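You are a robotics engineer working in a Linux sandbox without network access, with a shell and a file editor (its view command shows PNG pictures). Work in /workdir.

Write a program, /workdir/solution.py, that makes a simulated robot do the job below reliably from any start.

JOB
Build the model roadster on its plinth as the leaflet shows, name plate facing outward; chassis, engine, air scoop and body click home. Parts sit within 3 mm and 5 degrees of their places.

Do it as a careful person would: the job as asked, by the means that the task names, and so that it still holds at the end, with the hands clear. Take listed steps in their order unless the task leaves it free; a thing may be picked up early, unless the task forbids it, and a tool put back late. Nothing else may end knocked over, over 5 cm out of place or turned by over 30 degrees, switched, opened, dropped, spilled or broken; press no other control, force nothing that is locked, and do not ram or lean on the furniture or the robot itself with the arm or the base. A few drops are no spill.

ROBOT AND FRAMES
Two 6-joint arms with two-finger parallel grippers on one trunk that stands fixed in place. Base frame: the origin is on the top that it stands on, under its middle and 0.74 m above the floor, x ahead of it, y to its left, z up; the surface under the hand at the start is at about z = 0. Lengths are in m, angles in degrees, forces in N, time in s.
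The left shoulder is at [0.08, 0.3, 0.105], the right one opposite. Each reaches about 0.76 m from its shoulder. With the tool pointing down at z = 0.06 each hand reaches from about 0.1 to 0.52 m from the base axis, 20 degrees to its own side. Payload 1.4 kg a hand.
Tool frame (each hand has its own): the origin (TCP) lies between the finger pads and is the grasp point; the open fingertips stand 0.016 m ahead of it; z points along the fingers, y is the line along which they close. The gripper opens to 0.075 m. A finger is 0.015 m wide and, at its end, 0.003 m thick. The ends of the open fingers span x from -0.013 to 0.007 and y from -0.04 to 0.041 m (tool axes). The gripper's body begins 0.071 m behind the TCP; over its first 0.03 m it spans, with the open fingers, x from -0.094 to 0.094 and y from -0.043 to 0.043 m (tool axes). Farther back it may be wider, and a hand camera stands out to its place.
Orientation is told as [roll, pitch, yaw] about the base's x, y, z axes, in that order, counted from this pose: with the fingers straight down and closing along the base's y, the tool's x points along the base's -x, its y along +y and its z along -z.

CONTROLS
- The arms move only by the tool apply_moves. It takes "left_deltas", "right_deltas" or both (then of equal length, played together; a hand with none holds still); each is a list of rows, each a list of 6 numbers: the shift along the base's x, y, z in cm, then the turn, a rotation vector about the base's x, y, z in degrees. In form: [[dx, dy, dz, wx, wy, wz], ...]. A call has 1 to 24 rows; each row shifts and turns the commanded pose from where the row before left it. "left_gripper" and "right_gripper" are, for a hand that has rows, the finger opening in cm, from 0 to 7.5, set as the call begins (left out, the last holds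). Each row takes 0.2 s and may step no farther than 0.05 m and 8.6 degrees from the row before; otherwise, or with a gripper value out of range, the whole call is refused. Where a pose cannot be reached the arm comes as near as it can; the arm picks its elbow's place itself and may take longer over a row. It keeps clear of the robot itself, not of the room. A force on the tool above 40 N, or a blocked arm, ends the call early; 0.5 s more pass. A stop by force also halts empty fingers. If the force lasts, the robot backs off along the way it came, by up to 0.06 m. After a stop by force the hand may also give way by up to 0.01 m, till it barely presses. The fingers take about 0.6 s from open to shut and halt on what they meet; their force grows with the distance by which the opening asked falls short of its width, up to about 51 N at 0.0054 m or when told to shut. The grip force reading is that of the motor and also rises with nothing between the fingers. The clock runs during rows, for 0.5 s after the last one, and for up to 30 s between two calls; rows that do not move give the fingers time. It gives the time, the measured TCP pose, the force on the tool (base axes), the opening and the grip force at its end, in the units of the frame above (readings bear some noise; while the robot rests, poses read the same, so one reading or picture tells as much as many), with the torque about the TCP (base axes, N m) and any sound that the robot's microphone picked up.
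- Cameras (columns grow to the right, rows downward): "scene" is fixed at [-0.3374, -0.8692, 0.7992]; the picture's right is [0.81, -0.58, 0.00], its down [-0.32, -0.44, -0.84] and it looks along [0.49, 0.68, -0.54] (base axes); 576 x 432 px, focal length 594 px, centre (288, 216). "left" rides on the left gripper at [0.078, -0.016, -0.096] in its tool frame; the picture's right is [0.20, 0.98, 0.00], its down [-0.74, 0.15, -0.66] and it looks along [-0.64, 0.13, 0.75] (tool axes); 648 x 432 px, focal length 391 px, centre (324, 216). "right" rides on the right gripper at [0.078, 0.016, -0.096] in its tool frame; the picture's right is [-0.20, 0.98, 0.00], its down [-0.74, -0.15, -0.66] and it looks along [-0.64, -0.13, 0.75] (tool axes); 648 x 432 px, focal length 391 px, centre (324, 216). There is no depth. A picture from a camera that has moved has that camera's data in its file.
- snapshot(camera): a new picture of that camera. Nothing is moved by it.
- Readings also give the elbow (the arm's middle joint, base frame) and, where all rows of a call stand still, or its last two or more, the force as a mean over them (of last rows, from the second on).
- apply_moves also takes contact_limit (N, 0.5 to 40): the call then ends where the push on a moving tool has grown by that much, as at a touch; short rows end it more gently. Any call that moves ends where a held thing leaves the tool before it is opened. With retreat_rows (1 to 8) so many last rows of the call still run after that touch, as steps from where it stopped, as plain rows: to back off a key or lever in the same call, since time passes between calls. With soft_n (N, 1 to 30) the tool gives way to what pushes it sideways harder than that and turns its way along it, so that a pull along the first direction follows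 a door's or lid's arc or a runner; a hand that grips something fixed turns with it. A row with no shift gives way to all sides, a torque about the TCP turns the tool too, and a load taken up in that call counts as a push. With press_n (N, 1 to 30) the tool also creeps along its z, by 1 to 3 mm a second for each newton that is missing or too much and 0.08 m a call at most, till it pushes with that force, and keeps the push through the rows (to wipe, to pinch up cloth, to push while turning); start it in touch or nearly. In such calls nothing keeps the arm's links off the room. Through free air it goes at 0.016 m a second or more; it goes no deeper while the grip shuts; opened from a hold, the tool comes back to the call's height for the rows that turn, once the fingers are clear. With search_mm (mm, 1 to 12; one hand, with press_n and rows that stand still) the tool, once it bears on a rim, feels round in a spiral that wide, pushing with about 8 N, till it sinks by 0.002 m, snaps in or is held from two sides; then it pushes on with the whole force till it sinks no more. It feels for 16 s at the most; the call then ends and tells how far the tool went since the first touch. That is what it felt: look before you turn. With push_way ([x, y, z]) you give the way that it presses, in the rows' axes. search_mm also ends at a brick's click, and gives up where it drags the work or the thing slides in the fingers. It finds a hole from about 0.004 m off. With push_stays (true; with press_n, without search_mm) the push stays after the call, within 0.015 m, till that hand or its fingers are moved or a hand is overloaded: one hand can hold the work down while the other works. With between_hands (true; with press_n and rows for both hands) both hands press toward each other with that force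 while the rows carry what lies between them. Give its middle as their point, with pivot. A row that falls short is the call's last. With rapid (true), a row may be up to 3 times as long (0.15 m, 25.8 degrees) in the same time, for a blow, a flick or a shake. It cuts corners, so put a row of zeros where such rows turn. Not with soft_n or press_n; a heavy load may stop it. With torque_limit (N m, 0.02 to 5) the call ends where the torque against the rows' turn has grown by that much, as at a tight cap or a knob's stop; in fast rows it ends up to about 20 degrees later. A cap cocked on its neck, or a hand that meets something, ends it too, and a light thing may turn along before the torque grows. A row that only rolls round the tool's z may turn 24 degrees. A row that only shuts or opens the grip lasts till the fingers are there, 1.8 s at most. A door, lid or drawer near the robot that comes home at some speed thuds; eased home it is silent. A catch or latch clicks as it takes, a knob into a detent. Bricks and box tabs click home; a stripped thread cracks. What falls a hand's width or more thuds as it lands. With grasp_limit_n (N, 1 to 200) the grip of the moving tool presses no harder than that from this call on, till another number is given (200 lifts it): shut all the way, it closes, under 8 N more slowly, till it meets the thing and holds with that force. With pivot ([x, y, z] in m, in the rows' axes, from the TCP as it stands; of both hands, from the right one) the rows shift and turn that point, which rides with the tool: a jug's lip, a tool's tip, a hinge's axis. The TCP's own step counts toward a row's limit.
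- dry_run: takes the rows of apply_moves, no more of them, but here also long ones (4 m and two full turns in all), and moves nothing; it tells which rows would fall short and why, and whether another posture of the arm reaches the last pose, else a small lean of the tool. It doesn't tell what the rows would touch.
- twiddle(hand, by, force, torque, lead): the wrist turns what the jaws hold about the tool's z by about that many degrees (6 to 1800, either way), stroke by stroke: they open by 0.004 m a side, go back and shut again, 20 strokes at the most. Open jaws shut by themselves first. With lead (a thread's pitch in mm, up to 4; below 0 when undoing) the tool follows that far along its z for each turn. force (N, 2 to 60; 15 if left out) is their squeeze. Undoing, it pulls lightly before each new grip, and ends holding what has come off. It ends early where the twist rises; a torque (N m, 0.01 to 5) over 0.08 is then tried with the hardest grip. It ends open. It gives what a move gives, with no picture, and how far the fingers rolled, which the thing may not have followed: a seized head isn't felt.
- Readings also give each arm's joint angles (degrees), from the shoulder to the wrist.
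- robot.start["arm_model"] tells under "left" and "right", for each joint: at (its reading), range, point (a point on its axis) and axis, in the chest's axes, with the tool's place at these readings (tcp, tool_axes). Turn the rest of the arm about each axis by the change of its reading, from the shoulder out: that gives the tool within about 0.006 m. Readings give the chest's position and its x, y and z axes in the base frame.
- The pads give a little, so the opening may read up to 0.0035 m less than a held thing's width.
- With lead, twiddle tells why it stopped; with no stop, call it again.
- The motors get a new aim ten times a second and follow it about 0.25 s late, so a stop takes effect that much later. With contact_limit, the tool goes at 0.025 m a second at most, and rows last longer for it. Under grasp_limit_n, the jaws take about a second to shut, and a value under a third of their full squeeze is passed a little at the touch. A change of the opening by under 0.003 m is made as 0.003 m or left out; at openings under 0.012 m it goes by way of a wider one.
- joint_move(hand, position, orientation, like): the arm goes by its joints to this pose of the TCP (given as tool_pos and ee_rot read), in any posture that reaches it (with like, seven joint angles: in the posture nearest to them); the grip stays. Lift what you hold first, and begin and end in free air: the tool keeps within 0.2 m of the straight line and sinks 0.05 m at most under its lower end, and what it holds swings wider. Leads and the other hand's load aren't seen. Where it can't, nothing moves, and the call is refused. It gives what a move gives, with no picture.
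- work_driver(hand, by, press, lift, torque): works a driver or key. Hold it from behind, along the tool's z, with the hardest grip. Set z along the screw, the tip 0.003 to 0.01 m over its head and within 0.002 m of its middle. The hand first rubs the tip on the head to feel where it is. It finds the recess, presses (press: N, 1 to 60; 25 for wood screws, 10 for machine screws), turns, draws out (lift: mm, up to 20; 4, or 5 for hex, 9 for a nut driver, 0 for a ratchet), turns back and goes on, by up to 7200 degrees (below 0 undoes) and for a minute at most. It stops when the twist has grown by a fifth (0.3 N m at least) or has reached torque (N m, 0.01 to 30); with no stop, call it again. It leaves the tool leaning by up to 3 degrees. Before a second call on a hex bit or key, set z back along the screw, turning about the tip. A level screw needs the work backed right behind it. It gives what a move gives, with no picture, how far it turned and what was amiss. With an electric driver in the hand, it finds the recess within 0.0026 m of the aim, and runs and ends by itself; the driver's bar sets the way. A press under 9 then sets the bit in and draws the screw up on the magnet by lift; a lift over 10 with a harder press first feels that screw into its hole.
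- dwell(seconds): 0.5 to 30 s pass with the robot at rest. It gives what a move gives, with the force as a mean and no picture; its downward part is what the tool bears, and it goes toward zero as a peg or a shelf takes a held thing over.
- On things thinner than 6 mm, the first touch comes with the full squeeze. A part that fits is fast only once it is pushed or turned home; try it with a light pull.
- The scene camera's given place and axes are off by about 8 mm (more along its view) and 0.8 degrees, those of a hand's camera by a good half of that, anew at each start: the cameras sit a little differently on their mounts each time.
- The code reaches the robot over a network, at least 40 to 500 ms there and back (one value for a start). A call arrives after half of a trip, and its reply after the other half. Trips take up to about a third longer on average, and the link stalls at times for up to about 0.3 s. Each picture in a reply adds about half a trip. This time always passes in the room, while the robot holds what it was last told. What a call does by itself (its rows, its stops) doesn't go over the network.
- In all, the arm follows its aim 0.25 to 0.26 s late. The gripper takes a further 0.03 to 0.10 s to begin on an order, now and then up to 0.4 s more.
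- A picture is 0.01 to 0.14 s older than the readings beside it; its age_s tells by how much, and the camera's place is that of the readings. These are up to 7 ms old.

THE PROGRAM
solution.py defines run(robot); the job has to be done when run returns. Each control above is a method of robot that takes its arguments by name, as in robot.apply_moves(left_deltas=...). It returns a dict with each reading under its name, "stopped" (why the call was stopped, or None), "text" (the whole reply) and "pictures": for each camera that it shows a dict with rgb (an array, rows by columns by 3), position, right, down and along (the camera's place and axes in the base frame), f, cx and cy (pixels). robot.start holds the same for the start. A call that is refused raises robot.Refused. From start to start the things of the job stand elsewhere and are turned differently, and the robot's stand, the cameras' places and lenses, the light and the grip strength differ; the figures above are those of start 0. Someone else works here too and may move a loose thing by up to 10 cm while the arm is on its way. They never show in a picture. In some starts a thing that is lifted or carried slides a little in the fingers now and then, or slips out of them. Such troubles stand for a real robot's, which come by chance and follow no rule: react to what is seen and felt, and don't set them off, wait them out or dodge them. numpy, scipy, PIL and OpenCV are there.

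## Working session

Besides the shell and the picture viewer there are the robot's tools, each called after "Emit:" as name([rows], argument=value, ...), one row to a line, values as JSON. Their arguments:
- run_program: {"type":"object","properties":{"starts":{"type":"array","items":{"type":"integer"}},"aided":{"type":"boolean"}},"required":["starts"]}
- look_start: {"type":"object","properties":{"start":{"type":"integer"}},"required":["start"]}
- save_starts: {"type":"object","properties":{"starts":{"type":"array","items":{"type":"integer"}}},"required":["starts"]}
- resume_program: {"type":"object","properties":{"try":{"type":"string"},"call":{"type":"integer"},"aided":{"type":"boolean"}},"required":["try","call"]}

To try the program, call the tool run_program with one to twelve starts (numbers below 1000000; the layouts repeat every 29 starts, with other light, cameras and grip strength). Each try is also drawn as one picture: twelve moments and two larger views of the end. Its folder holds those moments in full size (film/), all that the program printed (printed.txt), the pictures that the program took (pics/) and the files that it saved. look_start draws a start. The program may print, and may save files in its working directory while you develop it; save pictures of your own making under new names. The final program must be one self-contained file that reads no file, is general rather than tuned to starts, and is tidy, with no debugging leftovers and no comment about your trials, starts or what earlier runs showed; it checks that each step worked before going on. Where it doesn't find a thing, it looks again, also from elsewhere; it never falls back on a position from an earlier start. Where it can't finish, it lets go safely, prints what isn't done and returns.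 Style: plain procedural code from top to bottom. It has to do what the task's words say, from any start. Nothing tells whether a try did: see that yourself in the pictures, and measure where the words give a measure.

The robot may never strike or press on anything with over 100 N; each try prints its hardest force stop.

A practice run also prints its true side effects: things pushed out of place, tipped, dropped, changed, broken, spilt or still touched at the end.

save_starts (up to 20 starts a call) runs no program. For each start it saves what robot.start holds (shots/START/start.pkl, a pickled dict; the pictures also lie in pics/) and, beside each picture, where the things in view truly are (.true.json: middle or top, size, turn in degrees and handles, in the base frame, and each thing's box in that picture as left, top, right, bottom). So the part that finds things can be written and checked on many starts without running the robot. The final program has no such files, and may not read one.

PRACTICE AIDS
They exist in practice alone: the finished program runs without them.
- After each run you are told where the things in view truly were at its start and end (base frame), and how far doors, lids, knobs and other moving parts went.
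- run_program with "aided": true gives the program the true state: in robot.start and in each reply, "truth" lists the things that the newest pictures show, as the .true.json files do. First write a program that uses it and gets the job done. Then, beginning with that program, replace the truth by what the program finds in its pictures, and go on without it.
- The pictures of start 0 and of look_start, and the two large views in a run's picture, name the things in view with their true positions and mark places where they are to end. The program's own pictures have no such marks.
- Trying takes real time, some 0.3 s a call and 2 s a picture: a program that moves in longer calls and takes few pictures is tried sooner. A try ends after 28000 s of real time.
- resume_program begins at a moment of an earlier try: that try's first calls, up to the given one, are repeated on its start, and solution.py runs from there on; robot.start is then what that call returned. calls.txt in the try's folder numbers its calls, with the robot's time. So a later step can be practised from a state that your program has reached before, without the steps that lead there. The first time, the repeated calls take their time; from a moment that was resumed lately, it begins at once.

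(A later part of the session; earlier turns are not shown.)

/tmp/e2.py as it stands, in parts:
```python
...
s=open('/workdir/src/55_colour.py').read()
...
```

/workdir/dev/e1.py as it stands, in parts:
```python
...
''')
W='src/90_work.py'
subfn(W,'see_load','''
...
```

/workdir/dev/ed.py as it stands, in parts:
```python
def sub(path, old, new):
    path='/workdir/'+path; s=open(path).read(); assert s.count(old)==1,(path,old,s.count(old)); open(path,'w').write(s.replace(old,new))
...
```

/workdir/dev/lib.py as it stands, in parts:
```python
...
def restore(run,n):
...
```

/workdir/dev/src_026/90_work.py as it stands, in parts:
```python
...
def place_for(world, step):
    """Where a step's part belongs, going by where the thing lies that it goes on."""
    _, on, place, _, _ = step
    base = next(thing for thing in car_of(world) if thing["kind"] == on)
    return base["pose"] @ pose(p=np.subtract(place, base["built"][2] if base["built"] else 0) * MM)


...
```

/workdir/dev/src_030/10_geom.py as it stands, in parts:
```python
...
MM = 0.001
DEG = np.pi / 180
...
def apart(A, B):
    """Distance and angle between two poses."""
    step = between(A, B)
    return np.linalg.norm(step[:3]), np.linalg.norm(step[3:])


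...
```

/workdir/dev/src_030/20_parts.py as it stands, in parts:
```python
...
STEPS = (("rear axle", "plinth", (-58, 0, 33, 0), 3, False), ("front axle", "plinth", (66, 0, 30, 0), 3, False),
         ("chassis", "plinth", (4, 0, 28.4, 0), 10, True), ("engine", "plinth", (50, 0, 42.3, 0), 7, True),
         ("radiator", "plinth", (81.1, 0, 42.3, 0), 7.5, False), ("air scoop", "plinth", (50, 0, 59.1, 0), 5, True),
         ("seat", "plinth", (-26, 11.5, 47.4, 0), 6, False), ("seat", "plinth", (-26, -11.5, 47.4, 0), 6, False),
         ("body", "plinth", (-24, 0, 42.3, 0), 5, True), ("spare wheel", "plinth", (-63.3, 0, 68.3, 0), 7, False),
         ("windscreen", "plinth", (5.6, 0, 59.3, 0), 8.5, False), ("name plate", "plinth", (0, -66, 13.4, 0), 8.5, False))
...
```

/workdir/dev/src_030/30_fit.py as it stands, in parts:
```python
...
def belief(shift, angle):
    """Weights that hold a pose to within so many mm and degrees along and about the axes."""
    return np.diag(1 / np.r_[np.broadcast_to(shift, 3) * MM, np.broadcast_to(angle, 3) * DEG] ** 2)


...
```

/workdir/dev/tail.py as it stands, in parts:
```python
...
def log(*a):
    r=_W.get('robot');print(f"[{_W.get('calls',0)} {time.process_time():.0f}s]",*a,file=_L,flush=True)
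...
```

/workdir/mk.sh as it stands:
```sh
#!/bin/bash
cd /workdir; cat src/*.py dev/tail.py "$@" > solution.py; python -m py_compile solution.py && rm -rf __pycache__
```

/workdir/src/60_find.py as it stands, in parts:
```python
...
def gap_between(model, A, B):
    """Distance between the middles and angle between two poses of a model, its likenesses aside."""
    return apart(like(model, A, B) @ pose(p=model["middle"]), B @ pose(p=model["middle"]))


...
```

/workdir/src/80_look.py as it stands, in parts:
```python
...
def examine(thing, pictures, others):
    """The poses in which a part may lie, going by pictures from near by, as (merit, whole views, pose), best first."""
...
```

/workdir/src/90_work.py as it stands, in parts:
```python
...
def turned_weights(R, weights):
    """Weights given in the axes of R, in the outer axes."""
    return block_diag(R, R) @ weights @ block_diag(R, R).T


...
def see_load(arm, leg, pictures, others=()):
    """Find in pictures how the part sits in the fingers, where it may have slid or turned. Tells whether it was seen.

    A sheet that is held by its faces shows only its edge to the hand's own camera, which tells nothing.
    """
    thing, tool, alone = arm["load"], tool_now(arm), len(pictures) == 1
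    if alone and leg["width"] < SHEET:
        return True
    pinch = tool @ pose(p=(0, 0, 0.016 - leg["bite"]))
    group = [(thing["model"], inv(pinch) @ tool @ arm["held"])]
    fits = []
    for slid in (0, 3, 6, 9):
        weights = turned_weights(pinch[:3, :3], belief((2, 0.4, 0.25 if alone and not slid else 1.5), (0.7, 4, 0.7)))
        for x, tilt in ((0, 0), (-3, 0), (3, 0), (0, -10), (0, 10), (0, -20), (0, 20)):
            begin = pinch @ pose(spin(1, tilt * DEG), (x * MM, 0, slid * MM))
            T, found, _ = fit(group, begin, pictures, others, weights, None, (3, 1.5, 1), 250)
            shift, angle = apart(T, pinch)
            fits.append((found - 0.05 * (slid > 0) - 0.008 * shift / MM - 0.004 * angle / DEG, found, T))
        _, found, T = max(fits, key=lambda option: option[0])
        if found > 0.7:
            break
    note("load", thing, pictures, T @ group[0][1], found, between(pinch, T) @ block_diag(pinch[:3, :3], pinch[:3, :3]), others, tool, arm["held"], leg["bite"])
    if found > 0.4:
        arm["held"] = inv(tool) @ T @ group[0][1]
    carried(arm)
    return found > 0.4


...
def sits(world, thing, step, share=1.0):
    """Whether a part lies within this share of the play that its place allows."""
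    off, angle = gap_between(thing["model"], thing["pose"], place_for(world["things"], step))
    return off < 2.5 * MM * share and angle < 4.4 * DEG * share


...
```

```bash
cd /workdir/dev; cat > /tmp/e.py <<'EOF'
from ed import *
sub('src/90_work.py','''    A sheet that is held by its faces shows only its edge to the hand's own camera, which tells nothing.
''','''    A sheet that is held by its faces shows only its edge to the hand's own camera, which tells nothing.
    The air scoop's mirror images pass for edges, so it takes more to believe that it has turned.
''')
sub('src/90_work.py','''    fits = []
    for slid in (0, 3, 6, 9):
        weights = turned_weights(pinch[:3, :3], belief((2, 0.4, 0.25 if alone and not slid else 1.5), (0.7, 4, 0.7)))
''','''    fits, swivel = [], SW if alone and thing["kind"] == "air scoop" else 4
    for slid in (0, 3, 6, 9):
        weights = turned_weights(pinch[:3, :3], belief((2, 0.4, 0.25 if alone and not slid else 1.5), (0.7, swivel, 0.7)))
''')
sub('src/90_work.py','0.004 * angle / DEG, found, T','0.016 * angle / DEG / swivel, found, T')
EOF
PYTHONPATH=. python /tmp/e.py; cat > /tmp/q.py <<'EOF'
exec(open("/workdir/dev/lib.py").read())
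import re
last={}
def note(tag,*a): last['a']=a
for rd in sorted(glob.glob('/workdir/runs/031*')+glob.glob('/workdir/runs/029*')):
    name=os.path.basename(rd);on=False;legs=[]
    for l in open(rd+'/log.txt'):
        if 'PLAN' in l:
            on='PLAN air' in l and 'final' in l
            if on: legs.append([])
        if 'hover' in l: on=False
        if on and ' load #' in l: legs[-1].append(int(re.search(r'#(\d+)',l).group(1)))
    for ns in legs:
        out=[]
        for SW in (1.2,0.6):
            held=None;c=0;out.append('|')
            for n in ns:
                d,w,pics=restore(name,n);arm=pics[0]['arm'];arm['angles']=pics[0]['angles']
                th=[t for t in w['things'] if t['kind']=='air scoop'][0];held=d['held'] if held is None else held
                arm.update(load=th,held=held);see_load(arm,dict(width=.02,bite=d['bite']),pics);held=arm['held'];c+=last['a'][4][4]/DEG;out.append(f"{c:.0f}({last['a'][3]:.2f})")
        print(name[9:],*out,flush=True)
EOF
python /tmp/q.py
```

```text
101 | -0(0.72) -0(0.65) -0(0.71) | -0(0.72) -0(0.65) -0(0.71)
102 | -0(0.63) -0(0.59) -0(0.66) | -0(0.63) -0(0.59) -0(0.65)
104 | -1(0.68) -1(0.73) -1(0.73) | -0(0.66) -0(0.73) -0(0.74)
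104 | 0(0.68) 0(0.59) -0(0.67) | 0(0.68) 0(0.58) -0(0.67)
105 | -1(0.50) -1(0.58) -0(0.53) | -0(0.50) -0(0.57) -0(0.55)
112 | -0(0.77) -1(0.72) -1(0.74) | -0(0.77) -0(0.71) -0(0.75)
87 | 0(0.52) 2(0.81) 2(0.73) | 0(0.52) 1(0.77) 1(0.69)
88 | 0(0.61) 1(0.64) 1(0.65) | 0(0.61) 0(0.63) 0(0.64)
89 | -0(0.66) -0(0.71) -1(0.69) | -0(0.65) -0(0.70) -0(0.69)
91 | -0(0.68) -0(0.64) 0(0.63) | -0(0.68) -0(0.64) -0(0.63)
93 | -1(0.80) -0(0.75) 0(0.75) | -0(0.78) -0(0.75) -0(0.75)
95 | 1(0.55) 1(0.67) 2(0.77) | 0(0.52) 1(0.69) 1(0.78)
99 | -0(0.76) -0(0.73) -0(0.75) | -0(0.73) 0(0.75) 0(0.77)
116 | 2(0.51) 2(0.55) 1(0.65) | 0(0.42) 0(0.58) 0(0.66)
117 | 0(0.55) 1(0.62) 1(0.57) | 0(0.56) 0(0.62) 0(0.57)
118 | 1(0.67) 0(0.68) 0(0.66) | 0(0.66) 0(0.68) 0(0.67)
121 | 1(0.54) 1(0.64) 0(0.57) | 0(0.60) 0(0.60) -0(0.53)
126 | -0(0.54) 0(0.62) 0(0.61) | -0(0.54) 0(0.62) 0(0.60)
128 | -1(0.78) -1(0.78) -1(0.81) | -0(0.75) -1(0.79) -1(0.81)
128 | 1(0.71) 1(0.69) 1(0.72) | 0(0.71) 1(0.69) 1(0.71)
130 | 0(0.73) 0(0.60) 0(0.59) | 0(0.72) 0(0.59) 0(0.59)
133 | -0(0.65) -1(0.80) -1(0.82) | -0(0.66) -0(0.79) -0(0.81)
133 | -0(0.67) -1(0.69) -1(0.66) | -0(0.66) -0(0.68) -0(0.65)
134 | 0(0.67) 1(0.55) 2(0.56) | 0(0.66) 0(0.53) 1(0.56)
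138 | -0(0.70) -0(0.76) -0(0.77) | -0(0.70) -0(0.76) -0(0.76)
140 | -1(0.60) 0(0.69) -0(0.75) | -0(0.59) -0(0.69) -0(0.76)
141 | 0(0.71) 1(0.71) 1(0.69) | -0(0.74) -0(0.68) -0(0.67)
141 | -1(0.63) -1(0.60) -1(0.60) | 0(0.62) -0(0.61) -0(0.61)
```

```bash
cd /workdir/dev; cat > /tmp/e.py <<'EOF'
from ed import *
sub('src/90_work.py','[], SW if alone','[], 1.5 if alone')
EOF
PYTHONPATH=. python /tmp/e.py; cd ..; awk 'length>130{print FILENAME": "FNR": "length}' src/*.py; ./mk.sh; rm -rf dev/src_030; cp -r src dev/src_032; cat > /tmp/q.py <<'EOF'
exec(open("/workdir/dev/lib.py").read())
import time
# false OFF recovery: seats under the body
for n in (182,185,195):
    d,w,pics=restore('031_start138',n);th=[t for t in w['things'] if t['kind']=='seat' and apart(t['pose'],d['T0'])[0]<1e-6][0]
    f=examine(th,pics,[o for o in w['things'] if o is not th]);th['pose']=f[0][2]
    print(n,round(f[0][0],2),[sits(w,th,s) for s in STEPS if s[0]=='seat'])
for n in (53,55,57):
    d,w,pics=restore('031_start141',n);th=[t for t in w['things'] if t['kind']=='air scoop'][0];th['pose']=d['T0']
    f=examine(th,pics,[o for o in w['things'] if o is not th]);print(n,round(f[0][0],2),np.array(gap_between(th['model'],f[0][2],place_for(w['things'],STEPS[5])))/(MM,DEG))
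EOF
python /tmp/q.py
```

```text
src/90_work.py: 41: 159
182 0.94 [np.True_, np.False_]
185 0.79 [np.False_, np.True_]
195 0.91 [np.True_, np.False_]
53 1.63 [  2.599 179.888]
55 1.28 [  1.195 178.84 ]
57 1.43 [2.244 2.258]
```

```bash
cd /workdir && ./mk.sh && wc -l solution.py && ls runs | tail -3
```

```text
2339 solution.py
031_start138
031_start140
031_start141
```

Emit:
run_program(starts=[167,170,150,145,163,119,122,123,124,125,127,129])

```text
start 167: the program ran to its end; ended at 1418 s after 719 calls; force stops 0; side effects: none; picture: runs/032_start167/film.png
truly, at the start (base frame, m): model plinth middle [0.366, 0.079, 0.019], turned -98.0 degrees; thin-tyred axle middle [0.336, 0.404, 0.022], turned 0.0 degrees; fat-tyred axle middle [0.334, 0.28, 0.025], turned 0.0 degrees; model radiator middle [0.392, 0.372, 0.021], turned -87.0 degrees; bucket seat middle [0.413, -0.33, 0.01], turned 0.0 degrees; spare wheel middle [0.335, -0.255, 0.015], turned -90.0 degrees; model windscreen middle [0.408, -0.135, 0.02], turned 180.0 degrees; name plate middle [0.408, -0.24, 0.019], turned -90.0 degrees; model chassis middle [0.26, 0.336, 0.019], turned -90.0 degrees; model engine middle [0.42, 0.29, 0.017], turned 45.0 degrees; air scoop middle [0.446, 0.233, 0.012], turned -116.0 degrees; roadster body middle [0.218, -0.159, 0.023], turned 52.0 degrees; chassis parts board middle [0.33, 0.34, 0.005], turned -90.0 degrees; coach parts board middle [0.33, -0.19, 0.008], turned -90.0 degrees; roadster leaflet middle [0.57, 0.07, 0.133], turned -90.0 degrees; flannel middle [0.276, 0.6, 0.016], its own corners [[0.392, 0.65, 0.001], [0.328, 0.567, 0.001], [0.198, 0.531, 0.001], [0.202, 0.681, 0.001]], 33% lying open
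truly, at the end (base frame, m): model plinth middle [0.366, 0.079, 0.019], turned -98.0 degrees; thin-tyred axle middle [0.363, 0.012, 0.03], turned 82.0 degrees; fat-tyred axle middle [0.382, 0.134, 0.033], turned -98.0 degrees; model radiator middle [0.361, -0.003, 0.057], turned -98.0 degrees; bucket seat middle [0.389, 0.105, 0.063], turned -102.0 degrees; bucket seat middle [0.366, 0.109, 0.063], turned -98.0 degrees; spare wheel middle [0.382, 0.14, 0.073], turned 120.0 degrees; model windscreen middle [0.372, 0.073, 0.073], turned 82.0 degrees; name plate middle [0.308, 0.086, 0.027], turned -98.0 degrees; model chassis middle [0.373, 0.074, 0.041], turned -98.0 degrees; model engine middle [0.366, 0.027, 0.053], turned -98.0 degrees; air scoop middle [0.366, 0.028, 0.067], turned -98.0 degrees; roadster body middle [0.377, 0.107, 0.059], turned -98.0 degrees; flannel middle [0.276, 0.6, 0.016], its own corners [[0.392, 0.65, 0.001], [0.328, 0.567, 0.001], [0.196, 0.529, 0.002], [0.202, 0.681, 0.001]], 33% lying open; chassis parts board middle [0.33, 0.34, 0.005], turned -90.0 degrees; orange t-shirt middle [0.065, -0.666, 0.026], its own corners (two of the hem, then the upper outer ends) [[-0.024, -0.619, 0.002], [0.093, -0.737, 0.002], [0.112, -0.715, 0.016], [0.043, -0.592, 0.001]], the middle of its top edge [0.173, -0.73, 0.008], 20% lying open
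The roadster is built.

start 170: the program ran to its end; ended at 2113 s after 984 calls; force stops 0; side effects: none; picture: runs/032_start170/film.png
truly, at the start (base frame, m): model plinth middle [0.349, -0.031, 0.019], turned 13.0 degrees; thin-tyred axle middle [0.386, 0.304, 0.022], turned 0.0 degrees; fat-tyred axle middle [0.384, 0.18, 0.025], turned 0.0 degrees; model radiator middle [0.479, 0.201, 0.021], turned -82.0 degrees; bucket seat middle [0.384, -0.171, 0.022], turned 95.0 degrees; bucket seat middle [0.331, -0.401, 0.019], turned -99.0 degrees; spare wheel middle [0.381, -0.346, 0.015], turned -91.0 degrees; model windscreen middle [0.457, -0.228, 0.02], turned 179.0 degrees; name plate middle [0.454, -0.333, 0.019], turned -91.0 degrees; model chassis middle [0.26, 0.262, 0.018], turned -121.0 degrees; model engine middle [0.473, 0.293, 0.017], turned -46.0 degrees; air scoop middle [0.502, 0.147, 0.007], turned -71.0 degrees; roadster body middle [0.284, -0.302, 0.023], turned 17.0 degrees; coach parts board middle [0.377, -0.281, 0.008], turned -91.0 degrees; chassis parts board middle [0.38, 0.24, 0.005], turned -90.0 degrees; flannel middle [0.326, 0.5, 0.016], its own corners [[0.442, 0.55, 0.001], [0.378, 0.467, 0.001], [0.248, 0.431, 0.001], [0.252, 0.581, 0.001]], 33% lying open
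truly, at the end (base frame, m): model plinth middle [0.349, -0.031, 0.019], turned 13.0 degrees; thin-tyred axle middle [0.411, -0.007, 0.03], turned -167.0 degrees; fat-tyred axle middle [0.29, -0.036, 0.033], turned -167.0 degrees; model radiator middle [0.426, -0.005, 0.057], turned 13.0 degrees; bucket seat middle [0.316, -0.019, 0.063], turned 13.0 degrees; bucket seat middle [0.321, -0.041, 0.063], turned 13.0 degrees; spare wheel middle [0.285, -0.038, 0.073], turned -155.0 degrees; model windscreen middle [0.352, -0.023, 0.073], turned -167.0 degrees; name plate middle [0.362, -0.088, 0.027], turned 14.0 degrees; model chassis middle [0.351, -0.023, 0.041], turned 13.0 degrees; model engine middle [0.397, -0.012, 0.053], turned 13.0 degrees; air scoop middle [0.396, -0.012, 0.067], turned 13.0 degrees; roadster body middle [0.318, -0.03, 0.059], turned 13.0 degrees; flannel middle [0.326, 0.5, 0.016], its own corners [[0.442, 0.55, 0.001], [0.378, 0.467, 0.001], [0.248, 0.431, 0.001], [0.252, 0.581, 0.001]], 33% lying open; coach parts board middle [0.376, -0.281, 0.008], turned -92.0 degrees; chassis parts board middle [0.379, 0.24, 0.005], turned -90.0 degrees
The roadster is built.

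start 150: the program ran to its end; ended at 1222 s after 621 calls; force stops 0; side effects: none; picture: runs/032_start150/film.png
truly, at the start (base frame, m): model plinth middle [0.274, 0.076, 0.019], turned -89.0 degrees; thin-tyred axle middle [0.336, 0.404, 0.022], turned 0.0 degrees; fat-tyred axle middle [0.314, 0.278, 0.026], turned -147.0 degrees; model radiator middle [0.289, 0.407, 0.021], turned -170.0 degrees; bucket seat middle [0.35, -0.069, 0.02], turned -76.0 degrees; bucket seat middle [0.449, -0.099, 0.02], turned -33.0 degrees; model windscreen middle [0.408, -0.135, 0.02], turned -180.0 degrees; name plate middle [0.408, -0.24, 0.019], turned -90.0 degrees; model chassis middle [0.211, 0.327, 0.017], turned 81.0 degrees; model engine middle [0.452, 0.396, 0.015], turned 17.0 degrees; air scoop middle [0.408, 0.34, 0.014], turned -90.0 degrees; roadster body middle [0.227, -0.115, 0.023], turned -4.0 degrees; chassis parts board middle [0.33, 0.34, 0.005], turned -90.0 degrees; coach parts board middle [0.33, -0.19, 0.008], turned -90.0 degrees; roadster leaflet middle [0.57, 0.07, 0.133], turned -90.0 degrees; flannel middle [0.276, 0.6, 0.016], its own corners [[0.392, 0.65, 0.001], [0.328, 0.567, 0.001], [0.198, 0.531, 0.001], [0.202, 0.681, 0.001]], 33% lying open
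truly, at the end (base frame, m): model plinth middle [0.274, 0.076, 0.019], turned -89.0 degrees; thin-tyred axle middle [0.284, 0.01, 0.03], turned -89.0 degrees; fat-tyred axle middle [0.28, 0.135, 0.033], turned -89.0 degrees; model radiator middle [0.284, -0.005, 0.057], turned -88.0 degrees; bucket seat middle [0.293, 0.106, 0.063], turned -90.0 degrees; bucket seat middle [0.27, 0.106, 0.063], turned -88.0 degrees; spare wheel middle [0.28, 0.14, 0.073], turned 69.0 degrees; model windscreen middle [0.282, 0.071, 0.073], turned 92.0 degrees; name plate middle [0.216, 0.074, 0.027], turned -88.0 degrees; model chassis middle [0.282, 0.072, 0.041], turned -89.0 degrees; model engine middle [0.283, 0.025, 0.053], turned -89.0 degrees; air scoop middle [0.283, 0.026, 0.067], turned -88.0 degrees; roadster body middle [0.281, 0.106, 0.059], turned -89.0 degrees; flannel middle [0.276, 0.6, 0.016], its own corners [[0.392, 0.65, 0.001], [0.328, 0.567, 0.001], [0.197, 0.53, 0.001], [0.202, 0.681, 0.001]], 33% lying open; chassis parts board middle [0.33, 0.34, 0.005], turned -90.0 degrees; orange t-shirt middle [0.065, -0.666, 0.026], its own corners (two of the hem, then the upper outer ends) [[-0.024, -0.619, 0.002], [0.093, -0.737, 0.002], [0.112, -0.715, 0.016], [0.043, -0.592, 0.001]], the middle of its top edge [0.173, -0.73, 0.008], 20% lying open
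The roadster is built.

start 145: the program ran to its end; ended at 1206 s after 725 calls; force stops 0; side effects: none; picture: runs/032_start145/film.png
truly, at the start (base frame, m): model plinth middle [0.239, 0.018, 0.019], turned -114.0 degrees; thin-tyred axle middle [0.39, 0.371, 0.022], turned 114.0 degrees; fat-tyred axle middle [0.258, 0.206, 0.025], turned -101.0 degrees; model radiator middle [0.402, 0.144, 0.015], turned -93.0 degrees; bucket seat middle [0.39, 0.035, 0.016], turned -85.0 degrees; bucket seat middle [0.353, -0.25, 0.022], turned 96.0 degrees; spare wheel middle [0.317, -0.322, 0.015], turned -86.0 degrees; model windscreen middle [0.382, -0.197, 0.02], turned -176.0 degrees; name plate middle [0.388, -0.302, 0.019], turned -86.0 degrees; model chassis middle [0.226, 0.349, 0.019], turned 58.0 degrees; model engine middle [0.422, 0.233, 0.017], turned 173.0 degrees; air scoop middle [0.381, 0.289, 0.014], turned -132.0 degrees; roadster body middle [0.224, -0.238, 0.023], turned -169.0 degrees; chassis parts board middle [0.33, 0.29, 0.005], turned -90.0 degrees; coach parts board middle [0.308, -0.257, 0.008], turned -86.0 degrees; flannel middle [0.276, 0.55, 0.016], its own corners [[0.392, 0.6, 0.001], [0.328, 0.517, 0.001], [0.198, 0.481, 0.001], [0.202, 0.631, 0.001]], 33% lying open
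truly, at the end (base frame, m): model plinth middle [0.171, 0.023, 0.019], turned -115.0 degrees; thin-tyred axle middle [0.149, -0.04, 0.03], turned 65.0 degrees; fat-tyred axle middle [0.201, 0.073, 0.033], turned -116.0 degrees; model radiator middle [0.143, -0.054, 0.057], turned -115.0 degrees; bucket seat middle [0.2, 0.042, 0.063], turned -115.0 degrees; bucket seat middle [0.179, 0.051, 0.063], turned -114.0 degrees; spare wheel middle [0.204, 0.077, 0.073], turned -115.0 degrees; model windscreen middle [0.175, 0.015, 0.073], turned -115.0 degrees; name plate middle [0.117, 0.048, 0.027], turned -114.0 degrees; model chassis middle [0.176, 0.016, 0.041], turned -115.0 degrees; model engine middle [0.156, -0.027, 0.053], turned -115.0 degrees; air scoop middle [0.156, -0.025, 0.067], turned -115.0 degrees; roadster body middle [0.19, 0.047, 0.059], turned -115.0 degrees; flannel middle [0.276, 0.55, 0.016], its own corners [[0.392, 0.6, 0.001], [0.328, 0.517, 0.001], [0.198, 0.481, 0.001], [0.202, 0.631, 0.001]], 33% lying open; chassis parts board middle [0.33, 0.29, 0.005], turned -90.0 degrees; coach parts board middle [0.308, -0.257, 0.008], turned -86.0 degrees
The roadster is built.

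start 163: the program ran to its end; ended at 1398 s after 688 calls; force stops 0; side effects: none; picture: runs/032_start163/film.png
truly, at the start (base frame, m): model plinth middle [0.364, 0.084, 0.019], turned -164.0 degrees; thin-tyred axle middle [0.386, 0.404, 0.022], turned 0.0 degrees; fat-tyred axle middle [0.384, 0.28, 0.025], turned 0.0 degrees; model radiator middle [0.511, 0.263, 0.006], turned 12.0 degrees; bucket seat middle [0.395, -0.098, 0.022], turned 26.0 degrees; bucket seat middle [0.473, -0.234, 0.022], turned 18.0 degrees; spare wheel middle [0.377, -0.276, 0.015], turned -78.0 degrees; model windscreen middle [0.424, -0.143, 0.02], turned -168.0 degrees; name plate middle [0.445, -0.246, 0.019], turned -78.0 degrees; model chassis middle [0.31, 0.336, 0.019], turned -90.0 degrees; model engine middle [0.495, 0.405, 0.016], turned -162.0 degrees; air scoop middle [0.262, 0.378, 0.008], turned 86.0 degrees; roadster body middle [0.291, -0.236, 0.023], turned -83.0 degrees; chassis parts board middle [0.38, 0.34, 0.005], turned -90.0 degrees; coach parts board middle [0.359, -0.213, 0.008], turned -78.0 degrees; flannel middle [0.326, 0.6, 0.016], its own corners [[0.442, 0.65, 0.001], [0.378, 0.567, 0.001], [0.248, 0.531, 0.001], [0.252, 0.681, 0.001]], 33% lying open
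truly, at the end (base frame, m): model plinth middle [0.364, 0.084, 0.019], turned -164.0 degrees; thin-tyred axle middle [0.302, 0.058, 0.03], turned 16.0 degrees; fat-tyred axle middle [0.422, 0.092, 0.033], turned -164.0 degrees; model radiator middle [0.288, 0.055, 0.057], turned -164.0 degrees; bucket seat middle [0.398, 0.073, 0.063], turned -166.0 degrees; bucket seat middle [0.391, 0.095, 0.063], turned -165.0 degrees; spare wheel middle [0.427, 0.094, 0.073], turned -133.0 degrees; model windscreen middle [0.361, 0.075, 0.073], turned -164.0 degrees; name plate middle [0.347, 0.14, 0.027], turned -164.0 degrees; model chassis middle [0.362, 0.076, 0.041], turned -164.0 degrees; model engine middle [0.317, 0.063, 0.053], turned -164.0 degrees; air scoop middle [0.318, 0.063, 0.067], turned -164.0 degrees; roadster body middle [0.395, 0.085, 0.059], turned -164.0 degrees; flannel middle [0.326, 0.6, 0.016], its own corners [[0.442, 0.65, 0.001], [0.378, 0.567, 0.001], [0.248, 0.531, 0.001], [0.252, 0.681, 0.001]], 33% lying open; chassis parts board middle [0.38, 0.341, 0.005], turned -90.0 degrees; orange t-shirt middle [0.115, -0.666, 0.026], its own corners (two of the hem, then the upper outer ends) [[0.026, -0.619, 0.002], [0.143, -0.737, 0.002], [0.162, -0.715, 0.016], [0.093, -0.592, 0.001]], the middle of its top edge [0.223, -0.73, 0.008], 20% lying open
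The roadster is built.

start 119: the program ran to its end; ended at 1242 s after 705 calls; force stops 0; side effects: none; picture: runs/032_start119/film.png
truly, at the start (base frame, m): model plinth middle [0.379, -0.068, 0.019], turned -94.0 degrees; thin-tyred axle middle [0.386, 0.254, 0.022], turned 0.0 degrees; fat-tyred axle middle [0.384, 0.13, 0.025], turned 0.0 degrees; model radiator middle [0.462, 0.207, 0.021], turned -140.0 degrees; bucket seat middle [0.38, -0.217, 0.02], turned 77.0 degrees; bucket seat middle [0.391, -0.347, 0.022], turned -104.0 degrees; spare wheel middle [0.401, -0.403, 0.015], turned -89.0 degrees; model windscreen middle [0.472, -0.281, 0.02], turned -179.0 degrees; name plate middle [0.474, -0.386, 0.019], turned -89.0 degrees; model chassis middle [0.274, 0.266, 0.019], turned -58.0 degrees; model engine middle [0.458, 0.264, 0.017], turned -90.0 degrees; air scoop middle [0.274, 0.149, 0.014], turned 74.0 degrees; roadster body middle [0.327, -0.406, 0.023], turned -87.0 degrees; coach parts board middle [0.395, -0.338, 0.008], turned -89.0 degrees; chassis parts board middle [0.38, 0.19, 0.005], turned -90.0 degrees; flannel middle [0.326, 0.45, 0.016], its own corners [[0.442, 0.5, 0.001], [0.378, 0.417, 0.001], [0.248, 0.381, 0.001], [0.252, 0.531, 0.001]], 33% lying open
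truly, at the end (base frame, m): model plinth middle [0.379, -0.068, 0.019], turned -94.0 degrees; thin-tyred axle middle [0.382, -0.135, 0.03], turned -94.0 degrees; fat-tyred axle middle [0.39, -0.01, 0.033], turned 86.0 degrees; model radiator middle [0.381, -0.15, 0.057], turned -94.0 degrees; bucket seat middle [0.4, -0.04, 0.063], turned -93.0 degrees; bucket seat middle [0.377, -0.039, 0.063], turned -93.0 degrees; spare wheel middle [0.391, -0.005, 0.073], turned 87.0 degrees; model windscreen middle [0.386, -0.074, 0.073], turned 86.0 degrees; name plate middle [0.32, -0.065, 0.027], turned -93.0 degrees; model chassis middle [0.386, -0.073, 0.041], turned -94.0 degrees; model engine middle [0.383, -0.12, 0.053], turned -94.0 degrees; air scoop middle [0.383, -0.118, 0.067], turned -94.0 degrees; roadster body middle [0.388, -0.039, 0.059], turned -94.0 degrees; flannel middle [0.326, 0.45, 0.016], its own corners [[0.442, 0.5, 0.001], [0.378, 0.417, 0.001], [0.248, 0.381, 0.001], [0.252, 0.531, 0.001]], 33% lying open; coach parts board middle [0.395, -0.338, 0.008], turned -89.0 degrees; chassis parts board middle [0.38, 0.19, 0.005], turned -90.0 degrees
The roadster is built.

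start 122: the program ran to its end; ended at 1362 s after 718 calls; force stops 0; side effects: none; picture: runs/032_start122/film.png
truly, at the start (base frame, m): model plinth middle [0.371, 0.062, 0.019], turned 16.0 degrees; thin-tyred axle middle [0.387, 0.407, 0.022], turned -1.0 degrees; fat-tyred axle middle [0.384, 0.283, 0.025], turned -1.0 degrees; model radiator middle [0.391, 0.199, 0.015], turned -85.0 degrees; bucket seat middle [0.415, -0.079, 0.022], turned 98.0 degrees; bucket seat middle [0.409, -0.19, 0.022], turned 25.0 degrees; spare wheel middle [0.387, -0.26, 0.015], turned -85.0 degrees; model windscreen middle [0.45, -0.134, 0.02], turned -175.0 degrees; name plate middle [0.459, -0.239, 0.019], turned -85.0 degrees; model chassis middle [0.28, 0.288, 0.019], turned 118.0 degrees; model engine middle [0.489, 0.399, 0.017], turned -173.0 degrees; air scoop middle [0.486, 0.244, 0.014], turned 137.0 degrees; roadster body middle [0.289, -0.141, 0.023], turned -143.0 degrees; chassis parts board middle [0.38, 0.343, 0.005], turned -91.0 degrees; coach parts board middle [0.377, -0.195, 0.008], turned -85.0 degrees; roadster leaflet middle [0.613, 0.047, 0.133], turned -90.0 degrees
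truly, at the end (base frame, m): model plinth middle [0.371, 0.062, 0.019], turned 16.0 degrees; thin-tyred axle middle [0.433, 0.088, 0.03], turned 16.0 degrees; fat-tyred axle middle [0.312, 0.054, 0.033], turned -164.0 degrees; model radiator middle [0.447, 0.091, 0.057], turned 16.0 degrees; bucket seat middle [0.337, 0.073, 0.063], turned 12.0 degrees; bucket seat middle [0.343, 0.051, 0.063], turned 15.0 degrees; spare wheel middle [0.308, 0.053, 0.073], turned 25.0 degrees; model windscreen middle [0.374, 0.071, 0.073], turned -164.0 degrees; name plate middle [0.387, 0.006, 0.027], turned 16.0 degrees; model chassis middle [0.373, 0.07, 0.041], turned 16.0 degrees; model engine middle [0.419, 0.083, 0.053], turned 16.0 degrees; air scoop middle [0.417, 0.083, 0.067], turned 15.0 degrees; roadster body middle [0.34, 0.061, 0.059], turned 15.0 degrees; flannel middle [0.326, 0.6, 0.016], its own corners [[0.442, 0.65, 0.001], [0.378, 0.567, 0.001], [0.248, 0.531, 0.001], [0.252, 0.681, 0.001]], 33% lying open; chassis parts board middle [0.381, 0.342, 0.005], turned -91.0 degrees; orange t-shirt middle [0.115, -0.666, 0.026], its own corners (two of the hem, then the upper outer ends) [[0.026, -0.619, 0.002], [0.143, -0.737, 0.002], [0.162, -0.715, 0.016], [0.093, -0.592, 0.001]], the middle of its top edge [0.223, -0.73, 0.008], 20% lying open
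The roadster is built.

start 123: the program ran to its end; ended at 1818 s after 787 calls; force stops 0; side effects: none; picture: runs/032_start123/film.png
truly, at the start (base frame, m): model plinth middle [0.306, 0.068, 0.019], turned 147.0 degrees; thin-tyred axle middle [0.384, 0.408, 0.022], turned -1.0 degrees; fat-tyred axle middle [0.285, 0.347, 0.025], turned 169.0 degrees; model radiator middle [0.441, 0.294, 0.021], turned 168.0 degrees; bucket seat middle [0.392, -0.053, 0.014], turned -106.0 degrees; bucket seat middle [0.275, -0.092, 0.022], turned 45.0 degrees; spare wheel middle [0.38, -0.257, 0.015], turned -92.0 degrees; model windscreen middle [0.458, -0.141, 0.02], turned 178.0 degrees; name plate middle [0.453, -0.246, 0.019], turned -92.0 degrees; model chassis middle [0.256, 0.245, 0.018], turned 171.0 degrees; model engine middle [0.496, 0.401, 0.015], turned -72.0 degrees; air scoop middle [0.277, 0.421, 0.014], turned 158.0 degrees; chassis parts board middle [0.377, 0.344, 0.005], turned -91.0 degrees; coach parts board middle [0.378, -0.192, 0.008], turned -92.0 degrees; roadster leaflet middle [0.609, 0.11, 0.133], turned -90.0 degrees; flannel middle [0.326, 0.6, 0.016], its own corners [[0.442, 0.65, 0.001], [0.378, 0.567, 0.001], [0.248, 0.531, 0.001], [0.252, 0.681, 0.001]], 33% lying open
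truly, at the end (base frame, m): model plinth middle [0.306, 0.068, 0.019], turned 147.0 degrees; thin-tyred axle middle [0.247, 0.098, 0.03], turned 147.0 degrees; fat-tyred axle middle [0.35, 0.03, 0.033], turned -33.0 degrees; model radiator middle [0.234, 0.106, 0.057], turned 147.0 degrees; bucket seat middle [0.333, 0.055, 0.063], turned 147.0 degrees; bucket seat middle [0.321, 0.036, 0.063], turned 147.0 degrees; spare wheel middle [0.355, 0.028, 0.073], turned -69.0 degrees; model windscreen middle [0.298, 0.065, 0.073], turned 147.0 degrees; name plate middle [0.338, 0.118, 0.027], turned 147.0 degrees; model chassis middle [0.299, 0.064, 0.041], turned 147.0 degrees; model engine middle [0.259, 0.09, 0.053], turned 147.0 degrees; air scoop middle [0.26, 0.089, 0.067], turned 147.0 degrees; roadster body middle [0.327, 0.046, 0.059], turned 147.0 degrees; flannel middle [0.326, 0.6, 0.016], its own corners [[0.442, 0.65, 0.001], [0.378, 0.567, 0.001], [0.246, 0.529, 0.002], [0.252, 0.681, 0.001]], 33% lying open; chassis parts board middle [0.378, 0.343, 0.005], turned -91.0 degrees; orange t-shirt middle [0.115, -0.666, 0.026], its own corners (two of the hem, then the upper outer ends) [[0.026, -0.619, 0.002], [0.143, -0.737, 0.002], [0.162, -0.715, 0.016], [0.093, -0.592, 0.001]], the middle of its top edge [0.223, -0.73, 0.008], 20% lying open
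The roadster is built.

start 124: the program ran to its end; ended at 1717 s after 799 calls; force stops 0; side effects: none; picture: runs/032_start124/film.png
truly, at the start (base frame, m): model plinth middle [0.39, 0.079, 0.019], turned -176.0 degrees; thin-tyred axle middle [0.386, 0.404, 0.022], turned 0.0 degrees; fat-tyred axle middle [0.409, 0.245, 0.023], turned 175.0 degrees; model radiator middle [0.496, 0.191, 0.015], turned 156.0 degrees; bucket seat middle [0.396, -0.192, 0.022], turned -39.0 degrees; spare wheel middle [0.377, -0.266, 0.015], turned -85.0 degrees; model windscreen middle [0.44, -0.14, 0.02], turned -175.0 degrees; name plate middle [0.449, -0.245, 0.019], turned -85.0 degrees; model chassis middle [0.263, 0.329, 0.018], turned -36.0 degrees; model engine middle [0.496, 0.402, 0.015], turned -88.0 degrees; air scoop middle [0.431, 0.427, 0.014], turned 28.0 degrees; roadster body middle [0.296, -0.283, 0.023], turned 84.0 degrees; chassis parts board middle [0.38, 0.34, 0.005], turned -90.0 degrees; coach parts board middle [0.367, -0.201, 0.008], turned -85.0 degrees; roadster leaflet middle [0.62, 0.07, 0.133], turned -90.0 degrees; flannel middle [0.326, 0.6, 0.016], its own corners [[0.442, 0.65, 0.001], [0.378, 0.567, 0.001], [0.248, 0.531, 0.001], [0.252, 0.681, 0.001]], 33% lying open
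truly, at the end (base frame, m): model plinth middle [0.389, 0.078, 0.019], turned -177.0 degrees; thin-tyred axle middle [0.323, 0.067, 0.03], turned 3.0 degrees; fat-tyred axle middle [0.447, 0.071, 0.033], turned -177.0 degrees; model radiator middle [0.308, 0.066, 0.057], turned -177.0 degrees; bucket seat middle [0.418, 0.084, 0.063], turned -178.0 degrees; bucket seat middle [0.419, 0.061, 0.063], turned -177.0 degrees; spare wheel middle [0.452, 0.074, 0.073], turned 13.0 degrees; model windscreen middle [0.384, 0.071, 0.073], turned -177.0 degrees; name plate middle [0.386, 0.137, 0.027], turned -177.0 degrees; model chassis middle [0.385, 0.071, 0.041], turned -177.0 degrees; model engine middle [0.338, 0.068, 0.053], turned -176.0 degrees; air scoop middle [0.339, 0.068, 0.067], turned -176.0 degrees; roadster body middle [0.419, 0.072, 0.059], turned -177.0 degrees; flannel middle [0.326, 0.6, 0.016], its own corners [[0.442, 0.65, 0.001], [0.378, 0.567, 0.001], [0.248, 0.531, 0.001], [0.252, 0.681, 0.001]], 33% lying open; chassis parts board middle [0.38, 0.34, 0.005], turned -90.0 degrees; orange t-shirt middle [0.115, -0.666, 0.026], its own corners (two of the hem, then the upper outer ends) [[0.026, -0.619, 0.002], [0.143, -0.737, 0.002], [0.162, -0.715, 0.016], [0.093, -0.592, 0.001]], the middle of its top edge [0.223, -0.73, 0.008], 20% lying open
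The roadster is built.

start 125: the program ran to its end; ended at 1214 s after 627 calls; force stops 0; side effects: none; picture: runs/032_start125/film.png
truly, at the start (base frame, m): model plinth middle [0.365, 0.007, 0.019], turned 166.0 degrees; thin-tyred axle middle [0.386, 0.304, 0.022], turned 0.0 degrees; fat-tyred axle middle [0.384, 0.18, 0.025], turned 0.0 degrees; model radiator middle [0.475, 0.152, 0.021], turned -74.0 degrees; bucket seat middle [0.408, -0.175, 0.019], turned 11.0 degrees; bucket seat middle [0.495, -0.224, 0.022], turned 129.0 degrees; spare wheel middle [0.395, -0.365, 0.015], turned -92.0 degrees; model windscreen middle [0.472, -0.247, 0.02], turned 178.0 degrees; name plate middle [0.469, -0.352, 0.019], turned -92.0 degrees; model chassis middle [0.265, 0.304, 0.018], turned -141.0 degrees; model engine middle [0.482, 0.33, 0.017], turned -5.0 degrees; air scoop middle [0.302, 0.167, 0.014], turned 142.0 degrees; roadster body middle [0.297, -0.27, 0.023], turned -179.0 degrees; coach parts board middle [0.393, -0.3, 0.008], turned -92.0 degrees; chassis parts board middle [0.38, 0.24, 0.005], turned -90.0 degrees; flannel middle [0.326, 0.5, 0.016], its own corners [[0.442, 0.55, 0.001], [0.378, 0.467, 0.001], [0.248, 0.431, 0.001], [0.252, 0.581, 0.001]], 33% lying open
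truly, at the end (base frame, m): model plinth middle [0.366, 0.007, 0.019], turned 166.0 degrees; thin-tyred axle middle [0.3, 0.017, 0.03], turned -14.0 degrees; fat-tyred axle middle [0.42, -0.016, 0.033], turned 166.0 degrees; model radiator middle [0.285, 0.02, 0.057], turned 166.0 degrees; bucket seat middle [0.39, -0.018, 0.063], turned 166.0 degrees; bucket seat middle [0.395, 0.004, 0.063], turned 166.0 degrees; spare wheel middle [0.425, -0.015, 0.073], turned -88.0 degrees; model windscreen middle [0.359, 0.001, 0.073], turned -13.0 degrees; name plate middle [0.38, 0.064, 0.027], turned 166.0 degrees; model chassis middle [0.36, 0.001, 0.041], turned 166.0 degrees; model engine middle [0.314, 0.013, 0.053], turned 165.0 degrees; air scoop middle [0.315, 0.012, 0.067], turned 165.0 degrees; roadster body middle [0.393, -0.007, 0.059], turned 166.0 degrees; flannel middle [0.326, 0.5, 0.016], its own corners [[0.442, 0.55, 0.001], [0.378, 0.467, 0.001], [0.248, 0.431, 0.001], [0.252, 0.581, 0.001]], 33% lying open; coach parts board middle [0.391, -0.299, 0.008], turned -92.0 degrees; chassis parts board middle [0.379, 0.241, 0.005], turned -90.0 degrees
The roadster is built.

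start 127: the program ran to its end; ended at 1229 s after 628 calls; force stops 0; side effects: none; picture: runs/032_start127/film.png
truly, at the start (base frame, m): model plinth middle [0.27, 0.105, 0.019], turned -173.0 degrees; thin-tyred axle middle [0.339, 0.402, 0.022], turned 2.0 degrees; fat-tyred axle middle [0.342, 0.278, 0.025], turned 2.0 degrees; model radiator middle [0.415, 0.23, 0.021], turned -91.0 degrees; bucket seat middle [0.365, -0.075, 0.019], turned -16.0 degrees; bucket seat middle [0.276, -0.289, 0.022], turned -153.0 degrees; spare wheel middle [0.338, -0.261, 0.015], turned -89.0 degrees; model windscreen middle [0.409, -0.141, 0.02], turned -179.0 degrees; name plate middle [0.41, -0.246, 0.019], turned -89.0 degrees; model chassis middle [0.242, 0.294, 0.019], turned 81.0 degrees; model engine middle [0.426, 0.274, 0.017], turned -22.0 degrees; air scoop middle [0.379, 0.364, 0.014], turned 84.0 degrees; roadster body middle [0.259, -0.145, 0.023], turned 102.0 degrees; chassis parts board middle [0.335, 0.338, 0.005], turned -88.0 degrees; coach parts board middle [0.332, -0.196, 0.008], turned -89.0 degrees; roadster leaflet middle [0.567, -0.014, 0.133], turned -90.0 degrees
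truly, at the end (base frame, m): model plinth middle [0.27, 0.105, 0.019], turned -173.0 degrees; thin-tyred axle middle [0.205, 0.09, 0.03], turned 7.0 degrees; fat-tyred axle middle [0.328, 0.105, 0.033], turned 7.0 degrees; model radiator middle [0.19, 0.088, 0.057], turned -173.0 degrees; bucket seat middle [0.301, 0.09, 0.063], turned -173.0 degrees; bucket seat middle [0.299, 0.113, 0.063], turned -173.0 degrees; spare wheel middle [0.333, 0.105, 0.073], turned -9.0 degrees; model windscreen middle [0.266, 0.097, 0.073], turned -173.0 degrees; name plate middle [0.264, 0.163, 0.027], turned -173.0 degrees; model chassis middle [0.267, 0.097, 0.041], turned -173.0 degrees; model engine middle [0.22, 0.092, 0.053], turned -174.0 degrees; air scoop middle [0.221, 0.092, 0.067], turned -173.0 degrees; roadster body middle [0.301, 0.101, 0.059], turned -173.0 degrees; chassis parts board middle [0.335, 0.338, 0.005], turned -88.0 degrees; orange t-shirt middle [0.065, -0.666, 0.026], its own corners (two of the hem, then the upper outer ends) [[-0.024, -0.619, 0.002], [0.093, -0.737, 0.002], [0.112, -0.715, 0.016], [0.043, -0.592, 0.001]], the middle of its top edge [0.173, -0.73, 0.008], 20% lying open; coach parts board middle [0.333, -0.196, 0.008], turned -89.0 degrees
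The roadster is built.

start 129: the program ran to its end; ended at 1431 s after 727 calls; force stops 0; side effects: none; picture: runs/032_start129/film.png
truly, at the start (base frame, m): model plinth middle [0.351, 0.039, 0.019], turned -172.0 degrees; thin-tyred axle middle [0.391, 0.402, 0.022], turned 0.0 degrees; fat-tyred axle middle [0.5, 0.383, 0.023], turned -61.0 degrees; model radiator middle [0.462, 0.243, 0.021], turned 135.0 degrees; bucket seat middle [0.29, -0.086, 0.022], turned 83.0 degrees; spare wheel middle [0.385, -0.255, 0.015], turned -90.0 degrees; model windscreen middle [0.458, -0.135, 0.02], turned 180.0 degrees; name plate middle [0.458, -0.24, 0.019], turned -90.0 degrees; model chassis middle [0.268, 0.405, 0.018], turned -179.0 degrees; model engine middle [0.33, 0.34, 0.017], turned 98.0 degrees; air scoop middle [0.33, 0.241, 0.014], turned 34.0 degrees; chassis parts board middle [0.385, 0.338, 0.005], turned -90.0 degrees; coach parts board middle [0.38, -0.19, 0.008], turned -90.0 degrees; roadster leaflet middle [0.618, 0.11, 0.133], turned -89.0 degrees; flannel middle [0.326, 0.6, 0.016], its own corners [[0.442, 0.65, 0.001], [0.378, 0.567, 0.001], [0.248, 0.531, 0.001], [0.252, 0.681, 0.001]], 33% lying open
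truly, at the end (base frame, m): model plinth middle [0.351, 0.039, 0.019], turned -172.0 degrees; thin-tyred axle middle [0.287, 0.023, 0.03], turned 8.0 degrees; fat-tyred axle middle [0.409, 0.041, 0.033], turned -172.0 degrees; model radiator middle [0.272, 0.021, 0.057], turned -172.0 degrees; bucket seat middle [0.38, 0.047, 0.063], turned -172.0 degrees; bucket seat middle [0.383, 0.024, 0.063], turned -174.0 degrees; spare wheel middle [0.415, 0.04, 0.073], turned -161.0 degrees; model windscreen middle [0.347, 0.03, 0.073], turned -173.0 degrees; name plate middle [0.343, 0.097, 0.027], turned -172.0 degrees; model chassis middle [0.348, 0.031, 0.041], turned -172.0 degrees; model engine middle [0.301, 0.025, 0.053], turned -171.0 degrees; air scoop middle [0.303, 0.025, 0.067], turned -173.0 degrees; roadster body middle [0.382, 0.036, 0.059], turned -172.0 degrees; flannel middle [0.326, 0.6, 0.016], its own corners [[0.442, 0.65, 0.001], [0.378, 0.567, 0.001], [0.247, 0.531, 0.001], [0.252, 0.681, 0.001]], 33% lying open; chassis parts board middle [0.385, 0.338, 0.005], turned -90.0 degrees; orange t-shirt middle [0.115, -0.666, 0.026], its own corners (two of the hem, then the upper outer ends) [[0.026, -0.619, 0.002], [0.143, -0.737, 0.002], [0.162, -0.715, 0.016], [0.093, -0.592, 0.001]], the middle of its top edge [0.223, -0.73, 0.008], 20% lying open
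The roadster is built.
```

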